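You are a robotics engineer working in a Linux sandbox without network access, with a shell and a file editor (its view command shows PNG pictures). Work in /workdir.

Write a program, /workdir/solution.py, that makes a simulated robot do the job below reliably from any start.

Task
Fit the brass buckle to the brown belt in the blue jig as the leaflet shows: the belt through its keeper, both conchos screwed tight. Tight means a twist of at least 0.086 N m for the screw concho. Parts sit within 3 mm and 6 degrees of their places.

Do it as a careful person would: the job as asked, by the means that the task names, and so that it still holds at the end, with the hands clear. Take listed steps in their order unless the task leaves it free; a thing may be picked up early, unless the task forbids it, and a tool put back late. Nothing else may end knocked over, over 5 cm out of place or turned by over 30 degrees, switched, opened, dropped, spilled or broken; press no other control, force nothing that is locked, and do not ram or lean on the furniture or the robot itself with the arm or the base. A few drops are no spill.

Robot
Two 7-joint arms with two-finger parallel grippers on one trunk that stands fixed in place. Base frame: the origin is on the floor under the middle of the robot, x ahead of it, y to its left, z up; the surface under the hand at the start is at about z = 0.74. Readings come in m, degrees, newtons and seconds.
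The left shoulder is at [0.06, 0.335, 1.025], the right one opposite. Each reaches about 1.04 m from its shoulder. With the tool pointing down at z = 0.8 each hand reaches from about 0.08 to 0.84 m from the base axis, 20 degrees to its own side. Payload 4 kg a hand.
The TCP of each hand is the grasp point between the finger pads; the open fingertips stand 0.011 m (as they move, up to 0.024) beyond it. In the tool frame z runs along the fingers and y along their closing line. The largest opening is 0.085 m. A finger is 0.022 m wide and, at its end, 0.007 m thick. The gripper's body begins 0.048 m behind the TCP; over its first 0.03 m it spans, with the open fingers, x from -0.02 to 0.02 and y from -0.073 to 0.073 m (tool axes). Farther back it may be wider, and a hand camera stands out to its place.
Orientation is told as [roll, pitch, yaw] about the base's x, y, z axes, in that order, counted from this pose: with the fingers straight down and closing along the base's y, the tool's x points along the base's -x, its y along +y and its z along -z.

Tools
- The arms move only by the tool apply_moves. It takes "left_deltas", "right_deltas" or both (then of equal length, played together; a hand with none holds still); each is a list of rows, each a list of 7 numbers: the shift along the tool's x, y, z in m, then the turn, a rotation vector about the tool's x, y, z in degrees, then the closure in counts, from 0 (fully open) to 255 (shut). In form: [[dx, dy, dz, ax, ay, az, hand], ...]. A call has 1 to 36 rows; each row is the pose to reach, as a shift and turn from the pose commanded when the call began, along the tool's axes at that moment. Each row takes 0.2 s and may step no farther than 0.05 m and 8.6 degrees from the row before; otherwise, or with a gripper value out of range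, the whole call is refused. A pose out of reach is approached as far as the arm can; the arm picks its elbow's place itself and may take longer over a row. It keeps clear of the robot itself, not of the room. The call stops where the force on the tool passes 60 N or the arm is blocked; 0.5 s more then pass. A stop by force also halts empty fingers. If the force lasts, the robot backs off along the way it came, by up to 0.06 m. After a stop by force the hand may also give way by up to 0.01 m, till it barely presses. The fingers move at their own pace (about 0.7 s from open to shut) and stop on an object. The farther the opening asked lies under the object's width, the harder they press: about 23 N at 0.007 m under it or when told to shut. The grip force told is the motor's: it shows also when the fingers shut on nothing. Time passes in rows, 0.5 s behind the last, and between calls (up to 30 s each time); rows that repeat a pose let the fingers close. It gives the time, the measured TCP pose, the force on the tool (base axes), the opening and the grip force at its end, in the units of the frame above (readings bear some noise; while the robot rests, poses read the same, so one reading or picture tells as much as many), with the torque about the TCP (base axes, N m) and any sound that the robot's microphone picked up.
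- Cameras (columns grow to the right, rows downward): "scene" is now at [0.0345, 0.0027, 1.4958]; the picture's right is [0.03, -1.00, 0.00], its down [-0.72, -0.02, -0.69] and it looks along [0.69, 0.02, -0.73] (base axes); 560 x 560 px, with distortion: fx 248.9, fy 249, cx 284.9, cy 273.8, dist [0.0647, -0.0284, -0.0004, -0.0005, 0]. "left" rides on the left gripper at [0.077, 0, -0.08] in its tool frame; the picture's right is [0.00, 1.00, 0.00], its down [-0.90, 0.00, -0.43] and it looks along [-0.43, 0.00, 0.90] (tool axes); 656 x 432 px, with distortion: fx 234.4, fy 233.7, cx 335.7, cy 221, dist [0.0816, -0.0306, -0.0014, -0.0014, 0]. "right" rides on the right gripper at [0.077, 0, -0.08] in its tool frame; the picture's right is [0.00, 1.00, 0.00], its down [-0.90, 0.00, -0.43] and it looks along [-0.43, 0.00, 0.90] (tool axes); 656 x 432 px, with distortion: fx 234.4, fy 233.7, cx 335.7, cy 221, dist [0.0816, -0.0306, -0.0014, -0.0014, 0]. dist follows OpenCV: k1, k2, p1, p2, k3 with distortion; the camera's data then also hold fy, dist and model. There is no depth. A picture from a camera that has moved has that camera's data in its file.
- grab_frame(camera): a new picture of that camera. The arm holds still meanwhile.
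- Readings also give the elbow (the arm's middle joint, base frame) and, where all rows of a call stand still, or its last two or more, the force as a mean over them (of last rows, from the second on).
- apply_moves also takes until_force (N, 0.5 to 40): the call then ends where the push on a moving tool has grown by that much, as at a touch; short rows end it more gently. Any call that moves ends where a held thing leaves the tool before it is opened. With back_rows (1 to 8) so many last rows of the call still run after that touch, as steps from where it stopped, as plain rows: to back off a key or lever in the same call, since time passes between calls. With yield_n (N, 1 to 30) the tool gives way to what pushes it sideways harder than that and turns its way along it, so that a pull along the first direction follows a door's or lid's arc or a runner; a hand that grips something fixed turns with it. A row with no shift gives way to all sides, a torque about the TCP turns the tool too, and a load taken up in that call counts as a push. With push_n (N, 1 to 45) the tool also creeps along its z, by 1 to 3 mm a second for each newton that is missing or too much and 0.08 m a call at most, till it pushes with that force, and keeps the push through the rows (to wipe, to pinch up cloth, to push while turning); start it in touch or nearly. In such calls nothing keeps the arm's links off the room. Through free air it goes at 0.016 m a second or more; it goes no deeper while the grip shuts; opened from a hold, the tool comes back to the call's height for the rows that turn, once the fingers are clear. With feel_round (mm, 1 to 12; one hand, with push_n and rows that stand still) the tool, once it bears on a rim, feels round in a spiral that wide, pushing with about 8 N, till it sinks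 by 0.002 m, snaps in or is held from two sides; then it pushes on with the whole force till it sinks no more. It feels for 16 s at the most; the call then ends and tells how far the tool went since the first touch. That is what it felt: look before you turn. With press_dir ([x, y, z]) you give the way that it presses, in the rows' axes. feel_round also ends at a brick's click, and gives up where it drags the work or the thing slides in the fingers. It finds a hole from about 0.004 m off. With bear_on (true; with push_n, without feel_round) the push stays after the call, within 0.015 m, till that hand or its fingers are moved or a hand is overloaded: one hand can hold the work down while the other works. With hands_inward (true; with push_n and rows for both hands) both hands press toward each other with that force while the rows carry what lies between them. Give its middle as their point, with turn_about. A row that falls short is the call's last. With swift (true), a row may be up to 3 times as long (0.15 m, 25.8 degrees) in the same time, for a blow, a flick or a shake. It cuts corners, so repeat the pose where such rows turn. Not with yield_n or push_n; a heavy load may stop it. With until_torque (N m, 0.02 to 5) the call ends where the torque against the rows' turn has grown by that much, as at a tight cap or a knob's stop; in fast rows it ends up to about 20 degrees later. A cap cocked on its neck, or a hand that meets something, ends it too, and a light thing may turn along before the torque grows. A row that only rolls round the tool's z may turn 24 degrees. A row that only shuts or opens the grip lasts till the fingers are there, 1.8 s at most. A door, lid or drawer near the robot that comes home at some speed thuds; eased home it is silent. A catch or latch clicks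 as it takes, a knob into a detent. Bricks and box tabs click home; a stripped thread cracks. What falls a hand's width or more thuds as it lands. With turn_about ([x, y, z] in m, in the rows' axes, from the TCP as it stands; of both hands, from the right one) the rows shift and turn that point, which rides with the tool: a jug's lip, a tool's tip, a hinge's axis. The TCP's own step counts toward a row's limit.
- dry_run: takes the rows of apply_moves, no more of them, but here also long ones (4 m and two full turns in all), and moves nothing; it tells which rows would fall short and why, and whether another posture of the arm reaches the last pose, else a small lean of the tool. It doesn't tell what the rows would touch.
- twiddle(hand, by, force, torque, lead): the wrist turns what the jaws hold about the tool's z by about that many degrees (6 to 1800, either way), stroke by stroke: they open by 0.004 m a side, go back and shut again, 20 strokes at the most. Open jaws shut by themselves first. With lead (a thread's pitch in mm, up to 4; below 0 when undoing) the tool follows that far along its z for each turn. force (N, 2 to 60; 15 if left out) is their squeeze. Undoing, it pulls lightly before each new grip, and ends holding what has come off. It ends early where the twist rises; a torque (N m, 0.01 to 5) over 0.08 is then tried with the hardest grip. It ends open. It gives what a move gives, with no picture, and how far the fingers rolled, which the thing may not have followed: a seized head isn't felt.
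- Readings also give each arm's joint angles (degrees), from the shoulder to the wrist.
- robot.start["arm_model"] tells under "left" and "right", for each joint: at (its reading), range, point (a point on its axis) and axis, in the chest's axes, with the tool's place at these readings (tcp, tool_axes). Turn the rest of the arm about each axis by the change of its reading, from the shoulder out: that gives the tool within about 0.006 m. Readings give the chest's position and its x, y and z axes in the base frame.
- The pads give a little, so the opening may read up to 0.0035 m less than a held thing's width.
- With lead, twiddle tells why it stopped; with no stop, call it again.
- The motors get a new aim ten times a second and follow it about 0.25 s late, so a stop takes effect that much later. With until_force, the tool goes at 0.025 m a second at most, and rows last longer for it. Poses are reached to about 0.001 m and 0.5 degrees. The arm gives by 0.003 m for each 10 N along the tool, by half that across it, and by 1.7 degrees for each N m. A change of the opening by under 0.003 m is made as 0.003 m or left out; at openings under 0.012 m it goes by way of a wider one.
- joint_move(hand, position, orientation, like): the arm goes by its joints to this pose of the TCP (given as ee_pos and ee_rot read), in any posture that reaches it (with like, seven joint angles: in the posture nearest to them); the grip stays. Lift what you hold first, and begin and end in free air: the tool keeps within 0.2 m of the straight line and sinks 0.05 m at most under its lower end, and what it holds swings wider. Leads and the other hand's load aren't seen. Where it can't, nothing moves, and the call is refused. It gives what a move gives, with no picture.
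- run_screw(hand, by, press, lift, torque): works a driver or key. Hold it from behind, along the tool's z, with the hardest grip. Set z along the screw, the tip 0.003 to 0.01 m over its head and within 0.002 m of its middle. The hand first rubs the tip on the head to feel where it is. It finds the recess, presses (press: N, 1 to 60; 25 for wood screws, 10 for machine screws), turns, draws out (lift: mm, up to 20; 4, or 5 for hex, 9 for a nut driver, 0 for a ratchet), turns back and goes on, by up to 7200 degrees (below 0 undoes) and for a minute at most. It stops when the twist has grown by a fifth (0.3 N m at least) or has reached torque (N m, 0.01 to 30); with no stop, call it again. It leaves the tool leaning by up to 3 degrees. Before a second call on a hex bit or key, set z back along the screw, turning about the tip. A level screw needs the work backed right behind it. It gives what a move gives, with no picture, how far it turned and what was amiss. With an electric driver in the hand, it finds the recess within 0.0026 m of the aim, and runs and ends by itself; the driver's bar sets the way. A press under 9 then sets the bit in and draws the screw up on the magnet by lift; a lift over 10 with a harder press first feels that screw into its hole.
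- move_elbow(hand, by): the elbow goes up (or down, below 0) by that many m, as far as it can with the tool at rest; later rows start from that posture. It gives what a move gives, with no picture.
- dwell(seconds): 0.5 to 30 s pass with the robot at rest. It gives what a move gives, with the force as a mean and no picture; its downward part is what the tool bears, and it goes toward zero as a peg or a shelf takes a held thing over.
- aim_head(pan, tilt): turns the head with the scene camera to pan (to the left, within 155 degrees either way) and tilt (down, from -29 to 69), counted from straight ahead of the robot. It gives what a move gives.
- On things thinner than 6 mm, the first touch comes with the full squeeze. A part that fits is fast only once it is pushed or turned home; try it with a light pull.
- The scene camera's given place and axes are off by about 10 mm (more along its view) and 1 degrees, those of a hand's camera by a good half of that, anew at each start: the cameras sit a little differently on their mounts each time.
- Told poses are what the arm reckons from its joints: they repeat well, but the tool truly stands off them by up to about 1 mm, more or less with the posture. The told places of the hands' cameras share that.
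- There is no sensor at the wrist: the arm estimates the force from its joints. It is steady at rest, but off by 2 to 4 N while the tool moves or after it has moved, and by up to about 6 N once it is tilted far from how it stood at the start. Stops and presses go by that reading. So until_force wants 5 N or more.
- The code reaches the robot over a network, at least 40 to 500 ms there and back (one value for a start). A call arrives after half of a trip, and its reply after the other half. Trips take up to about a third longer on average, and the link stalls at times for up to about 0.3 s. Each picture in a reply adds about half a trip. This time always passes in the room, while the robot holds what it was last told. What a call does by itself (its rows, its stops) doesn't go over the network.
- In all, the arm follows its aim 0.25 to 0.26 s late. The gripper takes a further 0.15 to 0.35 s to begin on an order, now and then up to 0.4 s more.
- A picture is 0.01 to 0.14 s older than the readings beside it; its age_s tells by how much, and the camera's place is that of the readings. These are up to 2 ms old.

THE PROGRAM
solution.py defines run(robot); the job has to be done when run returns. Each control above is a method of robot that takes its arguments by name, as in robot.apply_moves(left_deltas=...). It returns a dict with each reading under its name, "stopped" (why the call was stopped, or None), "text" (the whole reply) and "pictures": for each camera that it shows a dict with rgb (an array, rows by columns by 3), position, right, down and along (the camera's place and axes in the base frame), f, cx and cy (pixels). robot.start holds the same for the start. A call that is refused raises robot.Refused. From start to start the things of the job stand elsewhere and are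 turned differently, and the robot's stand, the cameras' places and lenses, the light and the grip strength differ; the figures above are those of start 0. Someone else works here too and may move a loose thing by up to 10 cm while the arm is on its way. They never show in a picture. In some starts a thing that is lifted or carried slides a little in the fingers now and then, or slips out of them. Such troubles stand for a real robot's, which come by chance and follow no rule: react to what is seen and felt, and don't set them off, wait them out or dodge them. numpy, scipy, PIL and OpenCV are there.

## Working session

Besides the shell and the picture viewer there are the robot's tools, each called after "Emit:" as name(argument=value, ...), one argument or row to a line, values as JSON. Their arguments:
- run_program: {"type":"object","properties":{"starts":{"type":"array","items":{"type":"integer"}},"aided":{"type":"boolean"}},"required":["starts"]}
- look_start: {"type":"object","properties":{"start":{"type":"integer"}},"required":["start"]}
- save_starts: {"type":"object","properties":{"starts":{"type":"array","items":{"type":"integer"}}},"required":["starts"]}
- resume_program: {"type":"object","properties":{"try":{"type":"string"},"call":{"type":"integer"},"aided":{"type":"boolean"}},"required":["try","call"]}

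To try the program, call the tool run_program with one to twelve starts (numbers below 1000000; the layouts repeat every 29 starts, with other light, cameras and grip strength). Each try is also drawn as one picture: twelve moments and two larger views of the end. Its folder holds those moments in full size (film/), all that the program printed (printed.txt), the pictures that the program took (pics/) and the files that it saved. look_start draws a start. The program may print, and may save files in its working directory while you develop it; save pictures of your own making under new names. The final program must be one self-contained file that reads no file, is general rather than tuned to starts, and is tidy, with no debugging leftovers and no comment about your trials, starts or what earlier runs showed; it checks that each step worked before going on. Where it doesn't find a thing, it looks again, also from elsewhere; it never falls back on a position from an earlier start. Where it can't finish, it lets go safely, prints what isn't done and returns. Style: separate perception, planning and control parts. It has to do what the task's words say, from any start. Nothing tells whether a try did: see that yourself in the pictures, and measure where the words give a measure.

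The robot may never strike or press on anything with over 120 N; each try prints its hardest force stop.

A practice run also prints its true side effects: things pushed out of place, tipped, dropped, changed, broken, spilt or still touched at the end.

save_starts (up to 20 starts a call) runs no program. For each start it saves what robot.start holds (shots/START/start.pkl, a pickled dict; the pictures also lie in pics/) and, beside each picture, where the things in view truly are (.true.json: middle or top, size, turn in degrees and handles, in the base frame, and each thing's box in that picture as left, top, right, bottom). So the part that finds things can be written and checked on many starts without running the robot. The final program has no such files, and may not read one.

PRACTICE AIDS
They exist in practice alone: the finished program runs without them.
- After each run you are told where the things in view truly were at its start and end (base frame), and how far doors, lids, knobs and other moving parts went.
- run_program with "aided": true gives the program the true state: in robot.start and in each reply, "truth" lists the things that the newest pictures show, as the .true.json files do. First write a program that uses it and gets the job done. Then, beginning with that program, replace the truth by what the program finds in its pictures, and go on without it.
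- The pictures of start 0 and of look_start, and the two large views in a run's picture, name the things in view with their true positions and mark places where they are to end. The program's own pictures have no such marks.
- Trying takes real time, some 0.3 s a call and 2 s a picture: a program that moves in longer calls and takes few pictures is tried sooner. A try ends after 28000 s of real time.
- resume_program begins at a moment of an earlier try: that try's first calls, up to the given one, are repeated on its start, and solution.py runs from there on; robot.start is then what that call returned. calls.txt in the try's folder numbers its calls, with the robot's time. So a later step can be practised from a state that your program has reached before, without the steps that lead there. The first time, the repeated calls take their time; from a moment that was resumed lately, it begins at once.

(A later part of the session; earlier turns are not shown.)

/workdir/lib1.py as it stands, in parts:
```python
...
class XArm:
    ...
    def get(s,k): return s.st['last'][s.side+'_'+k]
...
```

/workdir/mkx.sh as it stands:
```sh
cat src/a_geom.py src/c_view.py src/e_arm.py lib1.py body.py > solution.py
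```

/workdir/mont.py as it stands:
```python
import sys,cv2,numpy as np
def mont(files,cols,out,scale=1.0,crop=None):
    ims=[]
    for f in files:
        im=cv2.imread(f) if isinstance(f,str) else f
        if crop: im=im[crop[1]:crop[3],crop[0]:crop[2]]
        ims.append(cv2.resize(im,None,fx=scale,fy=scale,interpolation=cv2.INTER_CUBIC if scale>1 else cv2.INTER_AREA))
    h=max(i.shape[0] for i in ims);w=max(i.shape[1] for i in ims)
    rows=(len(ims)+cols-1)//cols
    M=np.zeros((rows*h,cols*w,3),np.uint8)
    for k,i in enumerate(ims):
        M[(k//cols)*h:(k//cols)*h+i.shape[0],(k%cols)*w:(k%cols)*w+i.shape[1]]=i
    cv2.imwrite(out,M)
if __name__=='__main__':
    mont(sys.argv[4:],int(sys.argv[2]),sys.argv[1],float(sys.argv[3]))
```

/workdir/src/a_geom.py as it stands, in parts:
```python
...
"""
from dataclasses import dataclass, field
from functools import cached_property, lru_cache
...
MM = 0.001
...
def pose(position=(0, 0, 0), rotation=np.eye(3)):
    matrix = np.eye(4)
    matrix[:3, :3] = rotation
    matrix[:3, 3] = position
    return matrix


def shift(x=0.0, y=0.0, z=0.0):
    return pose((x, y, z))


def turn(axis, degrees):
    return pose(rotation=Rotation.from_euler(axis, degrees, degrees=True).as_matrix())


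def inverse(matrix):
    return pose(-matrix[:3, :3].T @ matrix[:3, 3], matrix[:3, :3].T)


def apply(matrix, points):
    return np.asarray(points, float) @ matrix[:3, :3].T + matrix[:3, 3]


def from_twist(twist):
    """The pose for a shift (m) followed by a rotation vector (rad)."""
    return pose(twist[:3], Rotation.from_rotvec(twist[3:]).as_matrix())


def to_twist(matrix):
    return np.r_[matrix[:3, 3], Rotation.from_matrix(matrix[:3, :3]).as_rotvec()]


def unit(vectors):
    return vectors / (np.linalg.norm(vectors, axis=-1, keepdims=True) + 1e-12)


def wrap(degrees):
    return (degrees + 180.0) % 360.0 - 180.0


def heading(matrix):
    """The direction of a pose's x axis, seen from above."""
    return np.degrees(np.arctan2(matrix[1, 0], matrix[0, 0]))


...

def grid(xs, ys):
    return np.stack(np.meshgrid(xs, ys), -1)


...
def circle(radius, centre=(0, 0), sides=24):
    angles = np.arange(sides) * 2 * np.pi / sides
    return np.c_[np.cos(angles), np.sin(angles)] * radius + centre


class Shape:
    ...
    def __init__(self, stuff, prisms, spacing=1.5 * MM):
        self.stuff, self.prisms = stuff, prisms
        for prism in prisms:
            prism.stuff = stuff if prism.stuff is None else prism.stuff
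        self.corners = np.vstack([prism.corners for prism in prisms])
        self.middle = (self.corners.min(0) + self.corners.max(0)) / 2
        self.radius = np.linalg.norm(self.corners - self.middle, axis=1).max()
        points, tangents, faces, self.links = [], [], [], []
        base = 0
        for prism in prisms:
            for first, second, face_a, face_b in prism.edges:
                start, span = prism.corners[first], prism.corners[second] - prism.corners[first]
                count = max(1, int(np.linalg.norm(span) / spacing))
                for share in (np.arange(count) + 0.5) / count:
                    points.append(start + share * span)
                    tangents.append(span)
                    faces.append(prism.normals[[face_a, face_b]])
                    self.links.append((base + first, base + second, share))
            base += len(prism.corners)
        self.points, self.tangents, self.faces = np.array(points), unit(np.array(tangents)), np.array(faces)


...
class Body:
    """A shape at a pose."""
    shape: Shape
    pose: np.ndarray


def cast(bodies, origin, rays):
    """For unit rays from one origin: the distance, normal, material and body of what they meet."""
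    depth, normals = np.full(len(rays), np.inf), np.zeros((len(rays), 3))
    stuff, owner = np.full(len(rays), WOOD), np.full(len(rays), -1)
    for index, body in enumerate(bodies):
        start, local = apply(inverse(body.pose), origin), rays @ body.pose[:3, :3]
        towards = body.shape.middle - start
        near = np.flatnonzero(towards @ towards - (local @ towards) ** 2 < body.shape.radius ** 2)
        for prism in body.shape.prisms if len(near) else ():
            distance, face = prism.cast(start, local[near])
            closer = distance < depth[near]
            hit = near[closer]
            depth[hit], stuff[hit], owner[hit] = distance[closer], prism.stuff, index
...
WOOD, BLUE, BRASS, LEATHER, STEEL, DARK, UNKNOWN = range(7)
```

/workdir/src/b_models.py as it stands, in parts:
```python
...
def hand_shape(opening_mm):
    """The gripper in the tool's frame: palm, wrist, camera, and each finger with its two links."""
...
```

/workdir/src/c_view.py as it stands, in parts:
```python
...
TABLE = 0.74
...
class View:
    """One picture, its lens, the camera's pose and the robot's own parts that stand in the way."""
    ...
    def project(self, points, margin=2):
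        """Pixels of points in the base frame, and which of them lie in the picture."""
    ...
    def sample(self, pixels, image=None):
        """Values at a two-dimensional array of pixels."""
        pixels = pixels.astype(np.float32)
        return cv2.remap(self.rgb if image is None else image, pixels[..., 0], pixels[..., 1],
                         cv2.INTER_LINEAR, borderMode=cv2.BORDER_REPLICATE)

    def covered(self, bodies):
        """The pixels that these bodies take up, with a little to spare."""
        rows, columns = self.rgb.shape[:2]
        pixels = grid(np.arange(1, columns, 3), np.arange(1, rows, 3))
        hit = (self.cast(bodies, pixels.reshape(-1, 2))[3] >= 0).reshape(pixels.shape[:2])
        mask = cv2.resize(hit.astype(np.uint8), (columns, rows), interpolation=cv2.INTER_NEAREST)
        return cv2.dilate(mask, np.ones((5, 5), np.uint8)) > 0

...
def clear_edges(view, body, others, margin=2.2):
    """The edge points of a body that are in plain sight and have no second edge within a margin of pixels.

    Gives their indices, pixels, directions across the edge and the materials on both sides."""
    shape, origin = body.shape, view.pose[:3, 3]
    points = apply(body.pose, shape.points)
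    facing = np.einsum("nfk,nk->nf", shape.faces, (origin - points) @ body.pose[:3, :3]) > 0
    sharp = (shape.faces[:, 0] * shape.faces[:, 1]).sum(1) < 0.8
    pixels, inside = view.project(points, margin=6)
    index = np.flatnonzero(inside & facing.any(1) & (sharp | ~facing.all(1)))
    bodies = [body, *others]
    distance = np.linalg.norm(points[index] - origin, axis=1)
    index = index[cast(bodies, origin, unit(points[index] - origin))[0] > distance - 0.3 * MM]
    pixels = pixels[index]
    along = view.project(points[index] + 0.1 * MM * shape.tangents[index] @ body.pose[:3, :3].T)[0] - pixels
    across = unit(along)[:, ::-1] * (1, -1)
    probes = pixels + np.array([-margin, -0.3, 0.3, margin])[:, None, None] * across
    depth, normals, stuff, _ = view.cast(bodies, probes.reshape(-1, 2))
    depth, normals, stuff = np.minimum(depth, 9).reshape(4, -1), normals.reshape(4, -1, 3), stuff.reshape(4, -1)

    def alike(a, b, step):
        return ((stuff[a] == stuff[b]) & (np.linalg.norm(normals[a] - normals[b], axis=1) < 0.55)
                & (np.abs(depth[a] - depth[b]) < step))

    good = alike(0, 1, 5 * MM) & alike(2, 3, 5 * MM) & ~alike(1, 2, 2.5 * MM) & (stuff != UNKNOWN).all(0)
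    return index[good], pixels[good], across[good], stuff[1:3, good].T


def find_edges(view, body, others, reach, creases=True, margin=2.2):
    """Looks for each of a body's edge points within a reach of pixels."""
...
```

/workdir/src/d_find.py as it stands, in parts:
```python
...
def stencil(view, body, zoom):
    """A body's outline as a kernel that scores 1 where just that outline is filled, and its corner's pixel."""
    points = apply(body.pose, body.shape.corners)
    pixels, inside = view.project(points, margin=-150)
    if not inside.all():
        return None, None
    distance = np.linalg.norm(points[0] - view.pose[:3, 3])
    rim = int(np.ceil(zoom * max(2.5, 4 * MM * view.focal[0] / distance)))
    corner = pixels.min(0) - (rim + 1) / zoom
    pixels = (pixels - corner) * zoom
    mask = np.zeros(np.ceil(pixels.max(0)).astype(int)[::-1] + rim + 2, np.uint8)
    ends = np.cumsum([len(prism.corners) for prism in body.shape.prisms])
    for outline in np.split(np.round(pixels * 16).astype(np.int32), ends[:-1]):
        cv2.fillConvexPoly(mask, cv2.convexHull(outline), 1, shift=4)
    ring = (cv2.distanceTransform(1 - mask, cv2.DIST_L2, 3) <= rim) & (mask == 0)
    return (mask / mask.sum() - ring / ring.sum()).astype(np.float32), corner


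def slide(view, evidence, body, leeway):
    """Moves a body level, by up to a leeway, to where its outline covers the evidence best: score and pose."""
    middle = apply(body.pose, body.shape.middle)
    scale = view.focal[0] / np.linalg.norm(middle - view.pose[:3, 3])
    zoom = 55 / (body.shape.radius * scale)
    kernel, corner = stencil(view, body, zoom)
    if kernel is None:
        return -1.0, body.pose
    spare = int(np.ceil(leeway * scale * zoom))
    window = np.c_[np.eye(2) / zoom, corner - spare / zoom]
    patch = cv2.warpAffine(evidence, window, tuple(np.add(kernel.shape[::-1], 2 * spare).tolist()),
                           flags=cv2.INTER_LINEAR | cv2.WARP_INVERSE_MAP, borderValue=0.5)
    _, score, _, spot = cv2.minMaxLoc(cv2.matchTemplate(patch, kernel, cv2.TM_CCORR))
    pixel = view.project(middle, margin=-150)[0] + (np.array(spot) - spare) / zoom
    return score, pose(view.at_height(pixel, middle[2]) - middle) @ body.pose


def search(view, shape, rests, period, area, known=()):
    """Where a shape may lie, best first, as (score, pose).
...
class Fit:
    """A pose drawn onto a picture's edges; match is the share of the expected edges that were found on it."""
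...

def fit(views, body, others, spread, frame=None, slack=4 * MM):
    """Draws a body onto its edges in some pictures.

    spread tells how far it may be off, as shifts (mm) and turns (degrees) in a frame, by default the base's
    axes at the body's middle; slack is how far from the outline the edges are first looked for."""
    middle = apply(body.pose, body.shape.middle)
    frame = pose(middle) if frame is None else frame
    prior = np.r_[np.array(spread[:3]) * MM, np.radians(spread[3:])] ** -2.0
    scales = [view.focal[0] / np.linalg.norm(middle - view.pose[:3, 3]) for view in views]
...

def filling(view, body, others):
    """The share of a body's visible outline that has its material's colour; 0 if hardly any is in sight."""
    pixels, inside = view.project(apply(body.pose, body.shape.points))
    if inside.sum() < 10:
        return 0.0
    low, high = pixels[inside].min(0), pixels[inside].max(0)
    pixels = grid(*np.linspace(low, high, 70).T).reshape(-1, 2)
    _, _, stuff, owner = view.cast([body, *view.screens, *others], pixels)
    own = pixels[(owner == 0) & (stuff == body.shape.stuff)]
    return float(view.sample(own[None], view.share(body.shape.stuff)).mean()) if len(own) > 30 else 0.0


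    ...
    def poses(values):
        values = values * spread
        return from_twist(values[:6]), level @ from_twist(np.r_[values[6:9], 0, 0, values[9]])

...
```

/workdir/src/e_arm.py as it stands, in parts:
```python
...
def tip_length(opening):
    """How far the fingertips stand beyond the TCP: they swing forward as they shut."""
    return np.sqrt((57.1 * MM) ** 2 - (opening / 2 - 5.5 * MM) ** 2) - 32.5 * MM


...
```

View /workdir/v/m.png

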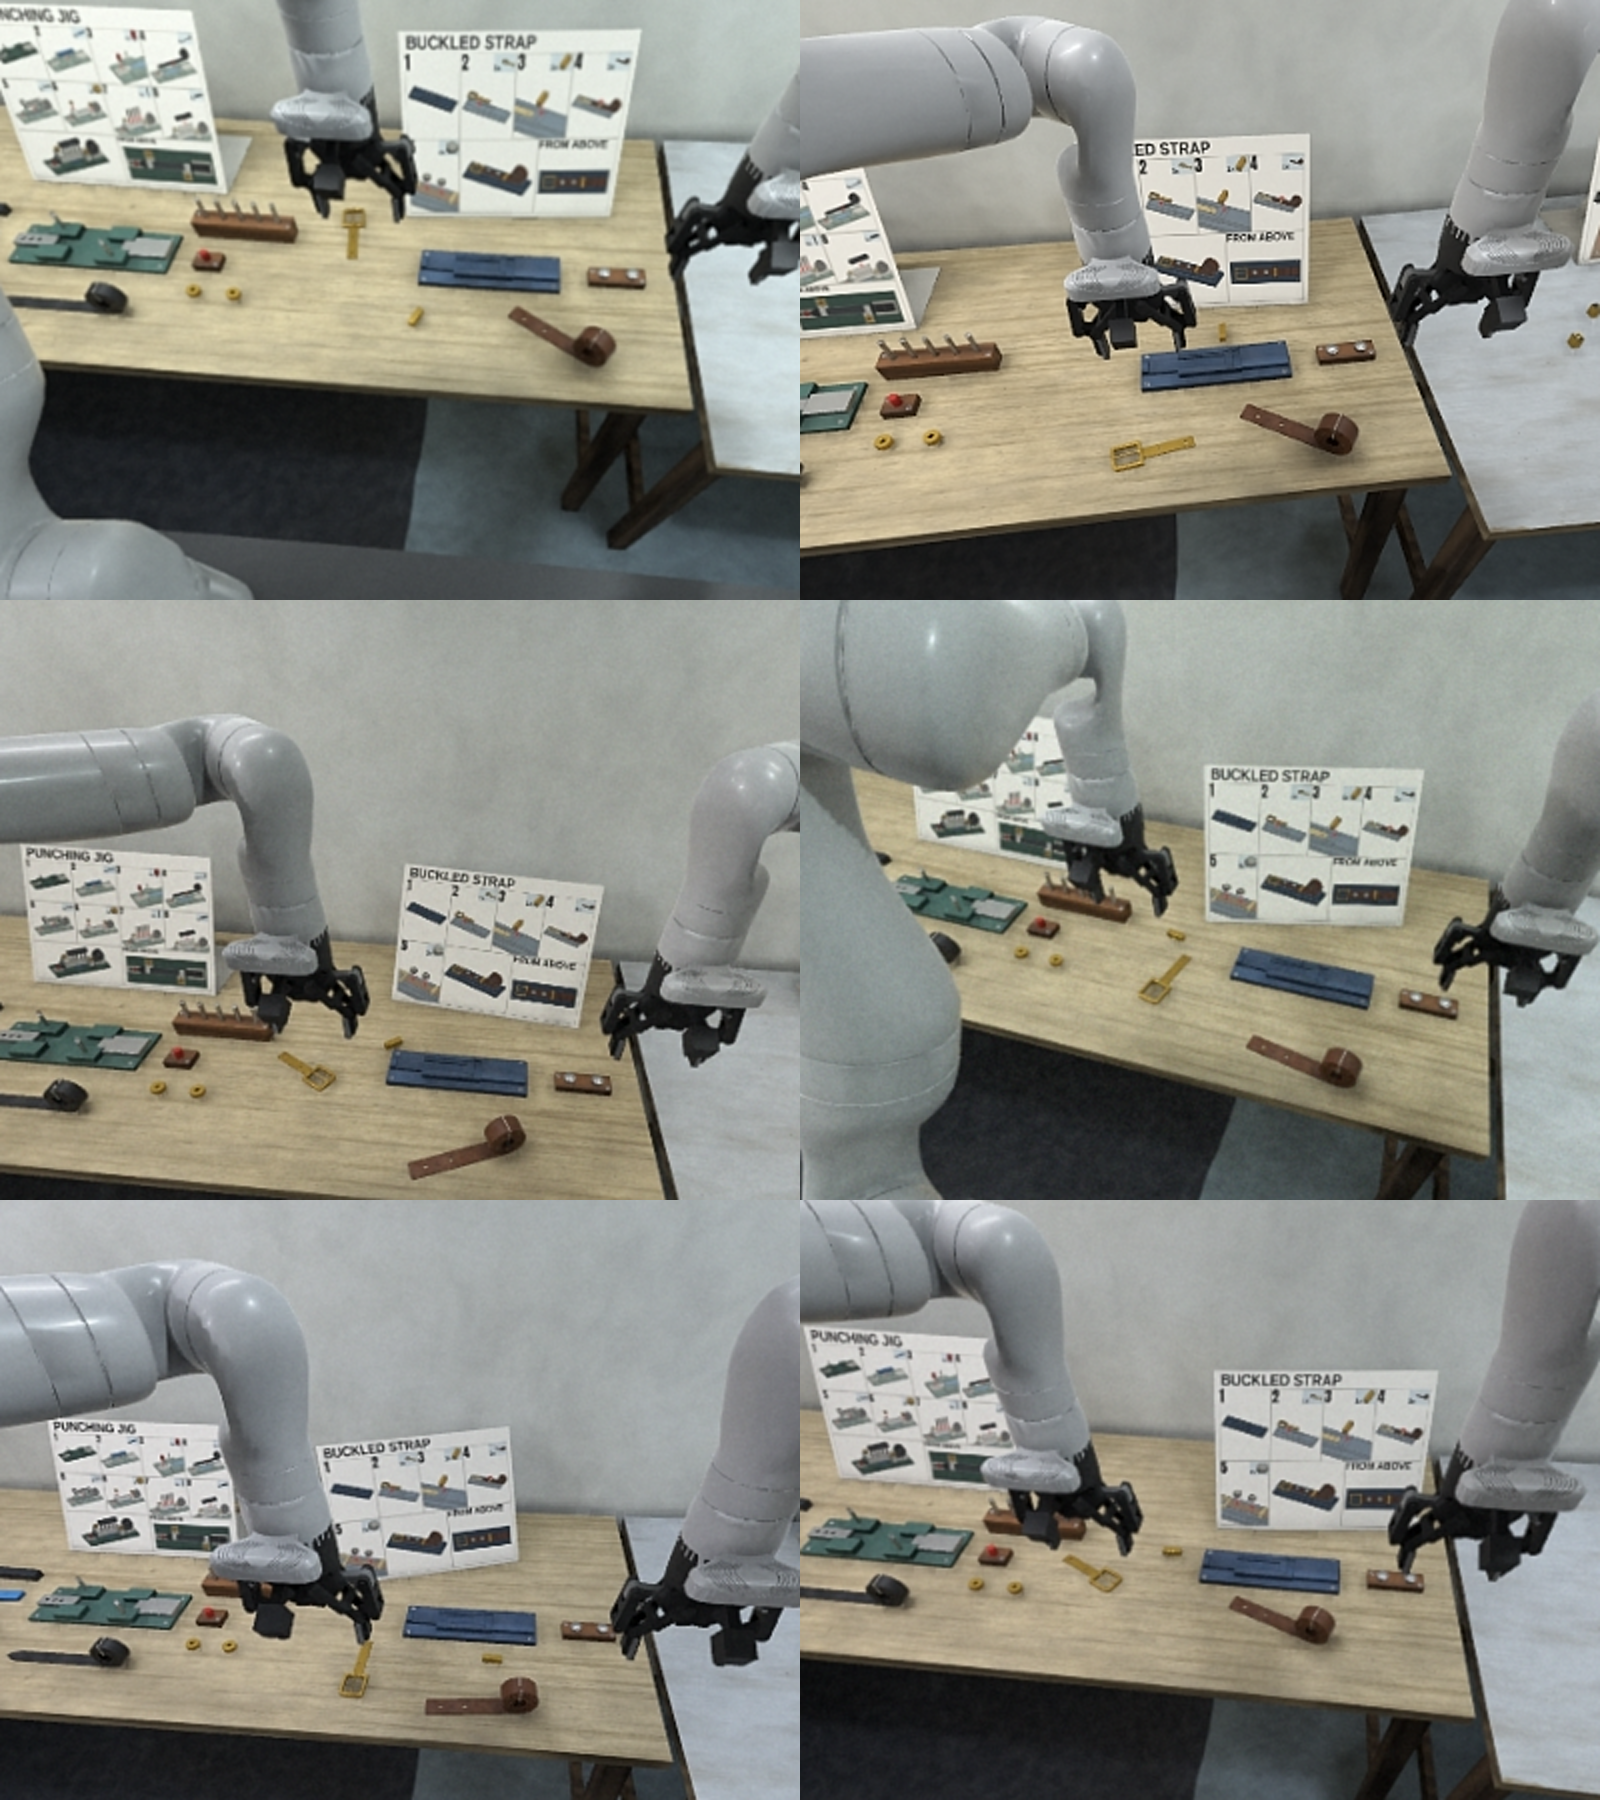

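```bash
cd /workdir; git init -q 2>/dev/null; mkdir -p old; mv src/e_arm.py old/; 
python3 - <<'EOF'
import re
p='src/a_geom.py'; s=open(p).read()
s=s.replace("from dataclasses import dataclass, field","from dataclasses import dataclass")
s=s.replace("""        points, tangents, faces, self.links = [], [], [], []
        base = 0
""","""        points, tangents, faces = [], [], []
""").replace("""                    self.links.append((base + first, base + second, share))
            base += len(prism.corners)
""","")
s=s.replace('''    shape: Shape
    pose: np.ndarray

''','''    shape: Shape
    pose: np.ndarray

    @property
    def middle(self):
        return apply(self.pose, self.shape.middle)

    @property
    def corners(self):
        return apply(self.pose, self.shape.corners)

    @property
    def points(self):
        return apply(self.pose, self.shape.points)

''')
s=s.replace('''def grid(xs, ys):''','''def offset(first, second):
    """How far two poses are apart, as a distance and an angle."""
    twist = to_twist(inverse(first) @ second)
    return np.linalg.norm(twist[:3]), np.degrees(np.linalg.norm(twist[3:]))


def grid(xs, ys):''')
open(p,'w').write(s)
p='src/c_view.py'; s=open(p).read()
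s=s.replace("points = apply(body.pose, shape.points)","points = body.points")
open(p,'w').write(s)
p='src/d_find.py'; s=open(p).read()
s=s.replace("points = apply(body.pose, body.shape.corners)","points = body.corners").replace("middle = apply(body.pose, body.shape.middle)","middle = body.middle").replace("view.project(apply(body.pose, body.shape.points))","view.project(body.points)")
# one view per fit
a=s.index("def fit(views"); b=s.index("def filling")
s=s[:a]+'''def fit(view, body, others, spread, frame=None, slack=3 * MM):
    """Draws a body onto its edges in a picture.

    spread tells how far it may be off, as shifts (mm) and turns (degrees) in a frame, by default the base's
    axes at the body's middle; slack is how far from the outline the edges are first looked for."""
    frame = pose(body.middle) if frame is None else frame
    prior = np.r_[np.array(spread[:3]) * MM, np.radians(spread[3:])] ** -2.0
    widest = max(slack * view.focal[0] / np.linalg.norm(body.middle - view.pose[:3, 3]), 2.0)
    twist, local = np.zeros(6), inverse(frame) @ body.pose
    for reach in np.r_[widest, np.geomspace(widest, 1.5, 3 + int(widest / 2)), 1.5]:
        moved = frame @ from_twist(twist)
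        edges = find_edges(view, Body(body.shape, moved @ local), [*view.screens, *others], reach, reach <= 3)
        to_camera = inverse(view.pose) @ moved
        points = apply(local, body.shape.points[edges.index])
        seen = apply(to_camera, points)
        errors = edges.errors(seen)
        slopes = edges.planes / np.linalg.norm(seen, axis=1, keepdims=True) @ to_camera[:3, :3]
        slopes = np.c_[slopes, np.cross(points, slopes)]
        # Neighbouring edge points err alike, so a picture counts as a few dozen readings at most.
        trust = edges.weights / (1 + (errors / (0.3 * reach)) ** 2) / 0.3 ** 2 / max(1.0, len(errors) / 40)
        weight = np.diag(prior) + slopes.T @ (slopes * trust[:, None])
        twist = twist - np.linalg.solve(weight, prior * twist + slopes.T @ (trust * errors))
    match = (np.abs(errors) < 0.9).sum() / max(edges.expected, 15)
    return Fit(frame @ from_twist(twist) @ local, np.linalg.inv(weight), match)


'''+s[b:]
open(p,'w').write(s)
EOF
cat > src/e_recognise.py <<'EOF'


# ============================================================== perception: telling what is where

FLAT = (4, 4, 0.7, 0.2, 0.2, 6)             # spreads for fit: a thing that lies level at a known height,
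LOOSE = (4, 4, 3, 4, 4, 6)                  # one that may rest on something,
STEADY = (1.5, 1.5, 1.2, 0.25, 0.25, 0.3)   # a fixture that has been measured before,
UNMEASURED = (8, 8, 12, 1.2, 1.2, 3)        # and the jig through a camera whose mount is not known yet


def confirmed(view, body, others, spread, frame=None, slack=3 * MM, least=0.55):
    """The fit of a body that is expected at its pose, or None if edges and colour do not bear it out."""
    found = fit(view, body, others, spread, frame, slack)
    if found.match < 0.75:
        again = fit(view, Body(body.shape, found.pose), others, spread, frame, slack)
        found = max(found, again, key=lambda trial: trial.match)
    return found if found.match >= least and filling(view, Body(body.shape, found.pose), others) > 0.4 else None


def find_jig(view, area):
    """The fit of the jig wherever it stands in a hand camera's picture, or None."""
    for score, guess in search(view, JIG, [shift(z=TABLE)], 180, area)[:1]:
        fits = [confirmed(view, Body(JIG, way), [], UNMEASURED, way, 8 * MM)
                for way in (guess, guess @ turn("z", 180)) if score > 0.45]
        return max(filter(None, fits), key=lambda found: found.match, default=None)
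    return None


def find_loose(view, shape, period, area, known):
    """The pose of a loose thing in a hand camera's picture, on the table or on the jig, or None."""
    for height, spread in ((0.0, FLAT), (22 * MM, LOOSE)):
        for score, guess in search(view, shape, [shift(z=TABLE + height)], period, area, known)[:3]:
            found = confirmed(view, Body(shape, guess), known, spread) if score > 0.4 else None
            if found:
                return found.pose
    return None


def find_held(view, shape, tool, in_hand, others):
    """The pose of a thing between the fingers, also if it has slid or swung there, or None."""
    pads = tool @ shift(z=15 * MM)
    found = confirmed(view, Body(shape, tool @ in_hand), others, (2, 1, 1.2, 0.5, 2, 0.7), pads)
    if found and found.match > 0.75:
        return found.pose
    starts = [pads @ turn("y", swing) @ inverse(pads) @ tool @ in_hand for swing in (0, 7, -7, 15, -15)]
    fits = [confirmed(view, Body(shape, start), others, (5, 1, 5, 1, 6, 1.5), pads, 6 * MM) for start in starts]
    best = max(filter(None, fits), key=lambda trial: trial.match, default=None)
    if best and (not found or best.match > found.match + 0.08):
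        found = best
    return found.pose if found else None


class Clutter:
    """Where a picture shows neither bare table nor a known body."""
    CORNER, STEP = np.array([0.25, -0.8]), 4 * MM

    def __init__(self, view, known):
        spots = self.CORNER + self.STEP * grid(np.arange(200), np.arange(400))
        pixels, inside = view.project(np.dstack([spots, np.full(spots.shape[:2], TABLE)]))
        taken = ndimage.binary_opening(~inside | (view.sample(pixels, view.share(WOOD)) < 0.5), np.ones((2, 2)))
        explained = view.sample(pixels, view.covered(known).astype(np.float32)) > 0.5
        taken &= ~ndimage.binary_dilation(explained, iterations=5)
        self.distances = ndimage.distance_transform_edt(~taken) * self.STEP

    def room(self, points):
        """The least distance, seen from above, between these points and any clutter."""
        cells = (points[:, :2] - self.CORNER) / self.STEP
        return ndimage.map_coordinates(self.distances, cells.T[::-1], order=0, mode="nearest").min(initial=1.0)
EOF
cat > src/f_plan.py <<'EOF'


# ============================================================== planning: reach and paths

SIDES = {"left": 1, "right": -1}
UPPER_ARM, FOREARM, HAND = 0.42, 0.3145, 0.3095
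REACH = 0.725               # from the shoulder to the wrist, with the elbow still a little bent
CLEAR_HEIGHT = 105 * MM     # over all that stands on the table


def shoulder(side):
    return np.array([0.06, 0.33 * SIDES[side], 1.025])


def bearing(side, point):
    """The direction in which a point lies from a shoulder."""
    x, y, _ = point - shoulder(side)
    return np.degrees(np.arctan2(y, x))


def pointing(facing, pitch):
    """The tool with its fingers down and its camera facing a direction, the fingers pitched towards that side."""
    return turn("z", facing) @ turn("y", -pitch) @ turn("x", 180)


def stretch(side, tool):
    return apply(tool, (0, 0, -HAND)) - shoulder(side)


def wrist_angles(side, tool):
    """The wrist's bend and roll with the elbow up; without roll the camera faces away from the shoulder."""
    span = stretch(side, tool)
    length, along = np.linalg.norm(span), unit(span)
    slope = np.arccos(np.clip((FOREARM ** 2 + length ** 2 - UPPER_ARM ** 2) / (2 * FOREARM * length), -1, 1))
    forearm = (np.cos(slope) * along + np.sin(slope) * unit(along * along[2] - (0, 0, 1))) @ tool[:3, :3]
    return np.degrees([np.arccos(forearm[2]), np.arctan2(forearm[1], forearm[0])])


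def strain(side, tool):
    """0 for an easy pose, more near the arm's limits, inf beyond them."""
    bend, roll = wrist_angles(side, tool)
    spare = np.array([(REACH - 4 * MM - np.linalg.norm(stretch(side, tool))) / 0.03,
                      (112 - bend) / 10, (bend - 10) / 15, (160 - abs(roll)) / 25])
    return np.inf if spare.min() < 0 else np.maximum(1 - spare, 0).sum()


def within_reach(side, tool):
    """The pose itself, or the nearest at its height that the arm reaches."""
    span = stretch(side, tool)
    share = np.sqrt(REACH ** 2 - span[2] ** 2) / np.linalg.norm(span[:2])
    return shift(*span[:2] * min(share - 1, 0)) @ tool


def viewpoint(side, spot, facing, pitch=20):
    """A pose from which the hand's camera has a spot in full view."""
    return within_reach(side, pose(spot) @ pointing(facing, pitch) @ shift(-0.045, 0, -0.135))


def line(start, goal, stride, swing=7.0, about=0.0):
    """Poses to a goal, a stride and a swing apart at most; the tool spins the way that is nearest to about."""
    flip = turn("x", 180)
    first, last = (Rotation.from_matrix((end @ flip)[:3, :3]).as_euler("ZYX", degrees=True) for end in (start, goal))
    change = wrap(last - first - (about, 0, 0)) + (about, 0, 0)
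    span = goal[:3, 3] - start[:3, 3]
    count = max(1, int(np.ceil(max(np.linalg.norm(span) / stride, np.linalg.norm(change) / swing))))
    return [pose(start[:3, 3] + share * span,
                 Rotation.from_euler("ZYX", first + share * change, degrees=True).as_matrix()) @ flip
            for share in np.arange(1, count + 1) / count]


def hand_bodies(tool, opening, load=None):
    """The gripper, its camera, and the load (a body in the tool's frame) if it holds one."""
    bodies = [Body(hand_shape(round(opening / MM)), tool), Body(CAMERA, tool)]
    return bodies + ([Body(load.shape, tool @ load.pose)] if load else [])


def raised(tool, height, opening, load=None):
    """The pose, lifted if need be till the hand and its load are at a height over the table."""
    lowest = min(body.corners[:, 2].min() for body in hand_bodies(tool, opening, load))
    return shift(z=max(TABLE + height - lowest, 0.0)) @ tool


def gap(first, second):
    """A lower bound of the distance between two bodies; below 0 where they overlap."""
    apart = np.linalg.norm(first.middle - second.middle) - first.shape.radius - second.shape.radius
    if apart > 0.02:
        return apart
    gaps = [0.02]
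    for solid, other in ((first, second), (second, first)):
        points = apply(inverse(solid.pose), other.points)
        points = points[(np.abs(points - solid.shape.middle) < np.ptp(solid.shape.corners, axis=0) / 2 + 0.02).all(1)]
        gaps += [(points @ prism.normals.T - prism.offsets).max(1).min(initial=1.0) for prism in solid.shape.prisms]
    return min(gaps)


@dataclass
class Surroundings:
    """What the hand must not run into."""
    bodies: list
    clutter: Clutter

    def gap(self, moving):
        return min((gap(first, second) for first in moving for second in self.bodies), default=1.0)

    def room(self, moving):
        points = np.vstack([body.points for body in moving])
        return self.clutter.room(points[points[:, 2] < TABLE + 85 * MM])


def route(side, start, roll, goal, opening, load, surroundings):
    """Poses up, across and down to a goal.  A load travels as low as is clear, so that it cannot fall far."""
    about = wrist_angles(side, goal)[1] - roll
    stride = 0.022 if load else 0.04
    for height in (40 * MM, 75 * MM, CLEAR_HEIGHT) if load else (CLEAR_HEIGHT,):
        first, last = (within_reach(side, raised(end, height, opening, load)) for end in (start, goal))
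        across = [within_reach(side, raised(tool, height, opening, load))
                  for tool in line(first, last, stride, 6.5, about)]
        hands = (hand_bodies(tool, opening, load) for tool in across)
        if not load or all(surroundings.room(hand) > 10 * MM and surroundings.gap(hand) > 8 * MM for hand in hands):
            break
    return line(start, first, 0.02) + [first] + across + [last] + line(last, goal, 0.015)


# ============================================================== planning: grips and transfers

@dataclass(eq=False)
class Grip:
    """The tool's pose in a part's frame, the width between the pads there, and how awkward that hold is."""
    tool: np.ndarray
    width: float
    cost: float

    @property
    def opening(self):
        return self.width + 18 * MM


def grips(centre, floor, width, facing, pitches, cost=0.0):
    """Holds round a point of a part's x axis, the pads' lowest corners at a floor (all mm); the first is best."""
    holds = []
    for pitch in pitches:
        lean = np.sin(np.radians(pitch))
        tips = shift(centre * MM, 0, (floor + 11 * abs(lean)) * MM) @ turn("z", facing) @ shift(14 * lean * MM)
        tool = tips @ pointing(0, pitch) @ shift(z=-tip_length(width * MM))
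        holds.append(Grip(tool, width * MM, cost + abs(pitch - pitches[0]) / 20))
    return holds


@dataclass(eq=False)
class Part:
    """A loose part: the turn after which it looks the same, its holds, and its way into the jig (jig's frame)."""
    name: str
    shape: Shape
    period: int
    grips: list
    track: list


def belt_at(tip, height, slope=0.0):
    """The belt in the jig's frame with its tip at a place and height (mm) and its coil raised by a slope."""
    return shift(tip * MM, 0, height * MM) @ turn("y", -slope) @ shift(99.5 * MM)


PITCHES = (12, 20, 28, 36, 44, 0, -12)
THE_BUCKLE = Part("buckle", BUCKLE, 360, grips(-36, 1, 46, 0, PITCHES) + grips(-36, 1, 46, 180, PITCHES, 0.6),
                  [shift(-51.2 * MM, 0, 20 * MM)])
THE_KEEPER = Part("keeper", KEEPER, 180, grips(0, 7.6, 38.6, 0, PITCHES) + grips(0, 6.5, 12, 90, PITCHES[:4], 1.8),
                  [shift(38.4 * MM, 0, 20.5 * MM)])
THE_BELT = Part("belt", BELT, 360, grips(68, 17.7, 32, 180, (40, 33, 47)),
                [belt_at(56, 26.3, 4), belt_at(23, 25.6, 2), belt_at(-1, 25.3, 0.6), belt_at(-58, 24.6),
                 belt_at(-70, 24)])
PARTS = (THE_BUCKLE, THE_KEEPER, THE_BELT)


def effort(side, tool, grip, surroundings):
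    """How hard it is to hold a part, and to let go of it, with the tool at a pose; inf if it cannot be done."""
    cost = max(strain(side, tool), strain(side, shift(z=20 * MM) @ tool))
    if cost == np.inf:
        return cost
    hand = hand_bodies(tool, grip.width) + hand_bodies(tool, grip.width + 8 * MM)[:1]
    if surroundings.gap(hand) < 0.3 * MM:
        return np.inf
    return cost + (1.5 if surroundings.room(hand) < 10 * MM else 0.0)


@dataclass
class Transfer:
    """Which arm takes a part how, with the part's pose turned to suit the grip, and where it puts it.

    A goal of None is the part's place in the jig; any other is a stop on the table to change the hold."""
    cost: float
    side: str
    grip: Grip
    start: np.ndarray
    goal: np.ndarray = None


def holds_at(part, poses, surroundings, choices):
    """The effort for those of the choices (side, grip) that can hold a part at each of some poses."""
    efforts = {(side, grip): max(effort(side, where @ grip.tool, grip, surroundings) for where in poses)
               for side, grip in choices}
    return {choice: cost for choice, cost in efforts.items() if cost < np.inf}


def free_spots(part, jig, surroundings):
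    """Poses at which a part can be set down on the table, those in easy reach of both arms first."""
    spots = grid(np.arange(0.45, 0.72, 0.03), np.arange(-0.2, 0.45, 0.03)).reshape(-1, 2)
    for spot in sorted(spots, key=lambda spot: np.linalg.norm(spot - (0.57, jig[1, 3] / 2 + 0.08))):
        for angle in (0, 180, 45, -45, 135, -135, 90, -90):
            body = Body(part.shape, shift(*spot, TABLE) @ turn("z", heading(jig) + angle))
            if surroundings.room([body]) > 30 * MM and surroundings.gap([body]) >= 0.02:
                yield body.pose


def plan_transfer(part, start, jig, surroundings, penalties):
    """The best way to bring a part into the jig, by a stop on the table if no one hold does; None if there is none."""
    choices = list(product(SIDES, part.grips))
    placing = holds_at(part, [jig @ where for where in part.track], surroundings, choices)
    picks = [Transfer(cost + grip.cost + penalties.get((side, grip), 0), side, grip, turned)
             for turned in (start @ turn("z", angle) for angle in range(0, 360, part.period))
             for (side, grip), cost in holds_at(part, [turned], surroundings, choices).items()]
    direct = [Transfer(pick.cost + placing[pick.side, pick.grip], pick.side, pick.grip, pick.start)
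              for pick in picks if (pick.side, pick.grip) in placing]
    if direct or not (picks and placing):
        return min(direct, key=lambda transfer: transfer.cost, default=None)
    picks.sort(key=lambda pick: pick.cost)
    for spot in free_spots(part, jig, surroundings):
        if any(effort(side, spot @ grip.tool, grip, surroundings) < 0.5 for side, grip in placing):
            for pick in picks[:3]:
                if effort(pick.side, spot @ pick.grip.tool, pick.grip, surroundings) < 0.5:
                    return Transfer(pick.cost, pick.side, pick.grip, pick.start, spot)
    return None


@dataclass
class Screwing:
    """Which arm takes a concho how, and the directions between which the hand swings to turn it."""
    cost: float
    side: str
    grip: Grip
    pick: float
    first: float
    last: float


CONCHO_GRIPS = grips(0, 1.2, 22, 0, (10, 14, 18, 22, 26, 30))
STROKES = (120, 110, 100, 90, 80, 70)


def plan_screwing(concho, hole, surroundings):
    """The easiest way to take the concho at one point and turn it at another; None if there is none."""
    plans = []
    for side, (grip, stroke) in product(SIDES, zip(CONCHO_GRIPS, STROKES)):
        def effort_at(point, facing):
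            return effort(side, pose(point) @ turn("z", facing) @ grip.tool, grip, surroundings)

        picking, pick = min((effort_at(concho, facing) + abs(aside) / 200, facing)
                            for aside in (0, 30, -30, 60, -60) for facing in [bearing(side, concho) + aside])
        for aside in (0, 15, -15) if picking < np.inf else ():
            first = bearing(side, hole) + aside + stroke / 2
            turning = max(effort_at(hole, first - share * stroke) for share in (0, 0.5, 1))
            plans.append(Screwing(picking + turning + grip.cost + abs(aside) / 100, side, grip, pick,
                                  first, first - stroke))
    return min((plan for plan in plans if plan.cost < np.inf), key=lambda plan: plan.cost, default=None)
EOF
cat > off.py <<'EOF'
"offline helpers"
import pickle,glob,sys,time,json
for _f in sorted(glob.glob('/workdir/src/[a-y]_*.py')): exec(compile(open(_f).read(),_f,'exec'))
from mont import mont
np.set_printoptions(suppress=True,linewidth=200)
U=np.array([1e3,1e3,1e3,57.3,57.3,57.3])
def load(f):
    d=pickle.load(open(f,'rb')); v=View(d['pic']); v.name=f; v.d=d
    if 'pose' in d:
        v.pose=d['pose']
        if d.get('tool') is not None: v.tool=d['tool']; v.screens=hand_bodies(d['tool'],d['opening'])[:1]
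    return v
def overlay(v,bodies,others=(),scale=3,pad=15,gain=1.4,allp=True):
    im=np.clip(cv2.resize(v.rgb,None,fx=scale,fy=scale,interpolation=cv2.INTER_CUBIC)*gain,0,255).astype(np.uint8)[:,:,::-1].copy()
    P=[]
    for b in bodies:
        idx,px,ac,st=clear_edges(v,b,[o for o in [*bodies,*others,*v.screens] if o is not b],margin=0.35 if allp else 2.2)
        P.append(px)
        for p in px: cv2.circle(im,tuple(np.round(((p+0.5)*scale-0.5)*16).astype(int)),12,(0,0,255),-1,cv2.LINE_AA,4)
    P=np.vstack(P)
    if len(P)==0 or pad is None: return im
    lo=np.maximum((P.min(0)-pad)*scale,0).astype(int); hi=((P.max(0)+pad)*scale).astype(int)
    return im[lo[1]:hi[1],lo[0]:hi[0]]
CAM_IN_TOOL=pose((0.0768,0,-0.0805),np.c_[[0,1,0],unit(np.array([-0.9022,0,-0.4312])),unit(np.array([-0.4312,0,0.9022]))])
def truth(s):
    T={}
    for c in ['scene','left','right']:
        for t in json.load(open(f'/workdir/shots/{s}/pics/000_{c}.true.json'))['things']: T[t['name']]=t
    return T
JIGS={0:(.705,0),1:(.655,.1),2:(.705,-.1),3:(.705,0),4:(.705,0),5:(.705,.05),6:(.755,.05),7:(.705,.05),8:(.705,.1),9:(.705,.05),10:(.705,-.1),11:(.705,-.05),12:(.705,.05),13:(.705,.1),14:(.655,-.05),15:(.755,.05),16:(.705,.05),17:(.705,0),18:(.755,-.05),19:(.755,0)}
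EOF
cat > t4.py <<'EOF'
from off import *
class NoClutter:
    def room(s,p): return 1.0
def pitch(g): return round(np.degrees(np.arcsin(g.tool[2,0]))),round(heading(g.tool))
for s in range(20):
    T=truth(s); jig=shift(*JIGS[s],TABLE)@turn('z',-90)
    W={'jig':Body(JIG,jig),'holder':Body(HOLDER,jig@shift(0.24))}
    for i,x in enumerate((0.214,0.266)): W[f'c{i}']=Body(CONCHO,jig@shift(x,0,0.016))
    for p,n in zip(PARTS,('brass buckle','belt keeper','drilled belt strap')): W[p.name]=Body(p.shape,shift(*T[n]['centre'][:2],TABLE)@turn('z',T[n]['yaw']))
    out=[];t0=time.time()
    for p in PARTS:
        for k in range(3):
            sur=Surroundings([b for n,b in W.items() if n!=p.name],NoClutter())
            t=plan_transfer(p,W[p.name].pose,jig,sur,{})
            if t is None: out.append(p.name+' NONE'); break
            out.append(f"{p.name[:2]} {t.side[0]}{pitch(t.grip)} {t.cost:.1f}"+('' if t.goal is None else f' STAGE {t.goal[:2,3].round(2)} {heading(t.goal):.0f}'))
            if t.goal is None: break
            W[p.name].pose=t.goal
        W[p.name].pose=jig@p.track[-1]
    for i,x in enumerate((-0.042,0.002)):
        sur=Surroundings([b for n,b in W.items() if n!=f'c{i}'],NoClutter())
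        t=plan_screwing(W[f'c{i}'].pose[:3,3],apply(jig,(x,0,0.028)),sur)
        out.append('c NONE' if t is None else f"c {t.side[0]}{pitch(t.grip)[0]} {t.pick:.0f} {t.first:.0f}..{t.last:.0f} {t.cost:.1f}")
        W[f'c{i}'].pose=jig@shift(x,0,0.028)
    print(s,JIGS[s],' | '.join(out),f'{time.time()-t0:.1f}s')
EOF
python3 t4.py
```

```text
0 (0.705, 0) bu l(12, 0) 1.0 | ke l(12, 0) 0.9 | be r(33, 180) 0.7 | c r18 10 80..-20 0.4 | c r14 6 82..-28 0.2 2.3s
1 (0.655, 0.1) bu l(12, 180) 0.9 | ke l(12, 0) 0.0 | be r(33, 180) 0.6 | c l10 -37 42..-78 0.0 | c l18 -40 29..-71 0.4 3.3s
2 (0.705, -0.1) bu l(12, 0) 0.6 | ke r(12, 0) 1.2 | be r(33, 180) 0.4 | c r10 1 83..-37 0.0 | c r10 -3 79..-41 0.0 2.0s
3 (0.705, 0) bu l(12, 180) 2.0 | ke l(20, 0) 0.7 | be r(33, 180) 0.9 | c r18 10 80..-20 0.4 | c r14 6 82..-28 0.2 2.9s
4 (0.705, 0) bu l(12, 0) 0.0 | ke r(20, 90) 2.5 | be r(33, 180) 1.0 | c r18 10 80..-20 0.4 | c r14 6 82..-28 0.2 2.5s
5 (0.705, 0.05) bu l(12, 0) 0.0 | ke l(12, 0) 0.2 | be r(40, 180) 0.0 | c l22 -37 25..-65 0.8 | c r18 10 80..-20 0.5 3.0s
6 (0.755, 0.05) bu l(12, 0) 1.0 | ke l(28, 0) 1.7 | be r(40, 180) 0.3 | c r30 -17 66..-4 1.1 | c r26 -21 69..-11 1.0 1.7s
7 (0.705, 0.05) bu l(12, 180) 0.9 | ke l(12, 0) 0.2 | be r(40, 180) 0.0 | c l22 -37 25..-65 0.8 | c r18 10 80..-20 0.5 2.7s
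8 (0.705, 0.1) bu l(12, 0) 0.6 | ke l(12, 0) 0.0 | be r(40, 180) 0.0 | c l18 -35 34..-66 0.4 | c l22 -38 25..-65 0.8 3.0s
9 (0.705, 0.05) bu l(12, 180) 1.1 | ke l(12, 0) 0.7 | be r(33, 180) 0.3 | c l22 -37 25..-65 0.8 | c r18 10 80..-20 0.5 2.7s
10 (0.705, -0.1) bu l(20, 0) 0.4 | ke r(12, 0) 0.3 | be r(40, 180) 0.0 | c r10 1 83..-37 0.0 | c r10 -3 79..-41 0.0 2.2s
11 (0.705, -0.05) bu l(12, 0) 0.0 | ke r(0, 0) 0.7 | be r(40, 180) 0.0 | c r14 6 82..-28 0.2 | c r10 1 83..-37 0.0 2.4s
12 (0.705, 0.05) bu l(12, 0) 0.0 | ke l(12, 0) 0.2 | be r(40, 180) 0.0 | c l22 -37 25..-65 0.8 | c r18 10 80..-20 0.5 2.6s
13 (0.705, 0.1) bu l(12, 0) 0.1 | ke l(12, 0) 0.0 | be r(33, 180) 0.3 | c l18 -35 34..-66 0.4 | c l22 -38 25..-65 0.8 2.6s
14 (0.655, -0.05) bu l(0, 0) 0.6 | ke l(12, 0) 0.2 | be r(40, 180) 0.4 | c r10 6 88..-32 0.0 | c r10 1 85..-35 0.0 2.4s
15 (0.755, 0.05) bu l(12, 0) 0.8 | ke l(28, 0) 1.7 | be r(40, 180) 0.3 | c r30 -17 66..-4 1.1 | c r26 -21 69..-11 1.0 1.7s
16 (0.705, 0.05) bu l(12, 0) 0.0 | ke l(12, 0) 0.2 | be r(40, 180) 0.3 | c l22 -37 25..-65 0.8 | c r18 10 80..-20 0.5 2.7s
17 (0.705, 0) bu l(12, 0) 1.0 | ke l(20, 0) 0.7 | be r(40, 180) 0.2 | c r18 10 80..-20 0.4 | c r14 6 82..-28 0.2 2.5s
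18 (0.755, -0.05) bu l(12, 0) 0.3 STAGE [0.57 0.07] -135 | bu l(28, 0) 1.5 | ke r(12, 90) 1.8 | be r(40, 180) 0.8 | c r22 5 70..-20 0.6 | c r18 1 72..-28 0.5 1.9s
19 (0.755, 0) bu l(20, 0) 1.1 | ke r(12, 90) 2.1 | be r(40, 180) 0.4 | c r26 -21 68..-12 1.0 | c r22 5 70..-20 0.7 1.6s
```

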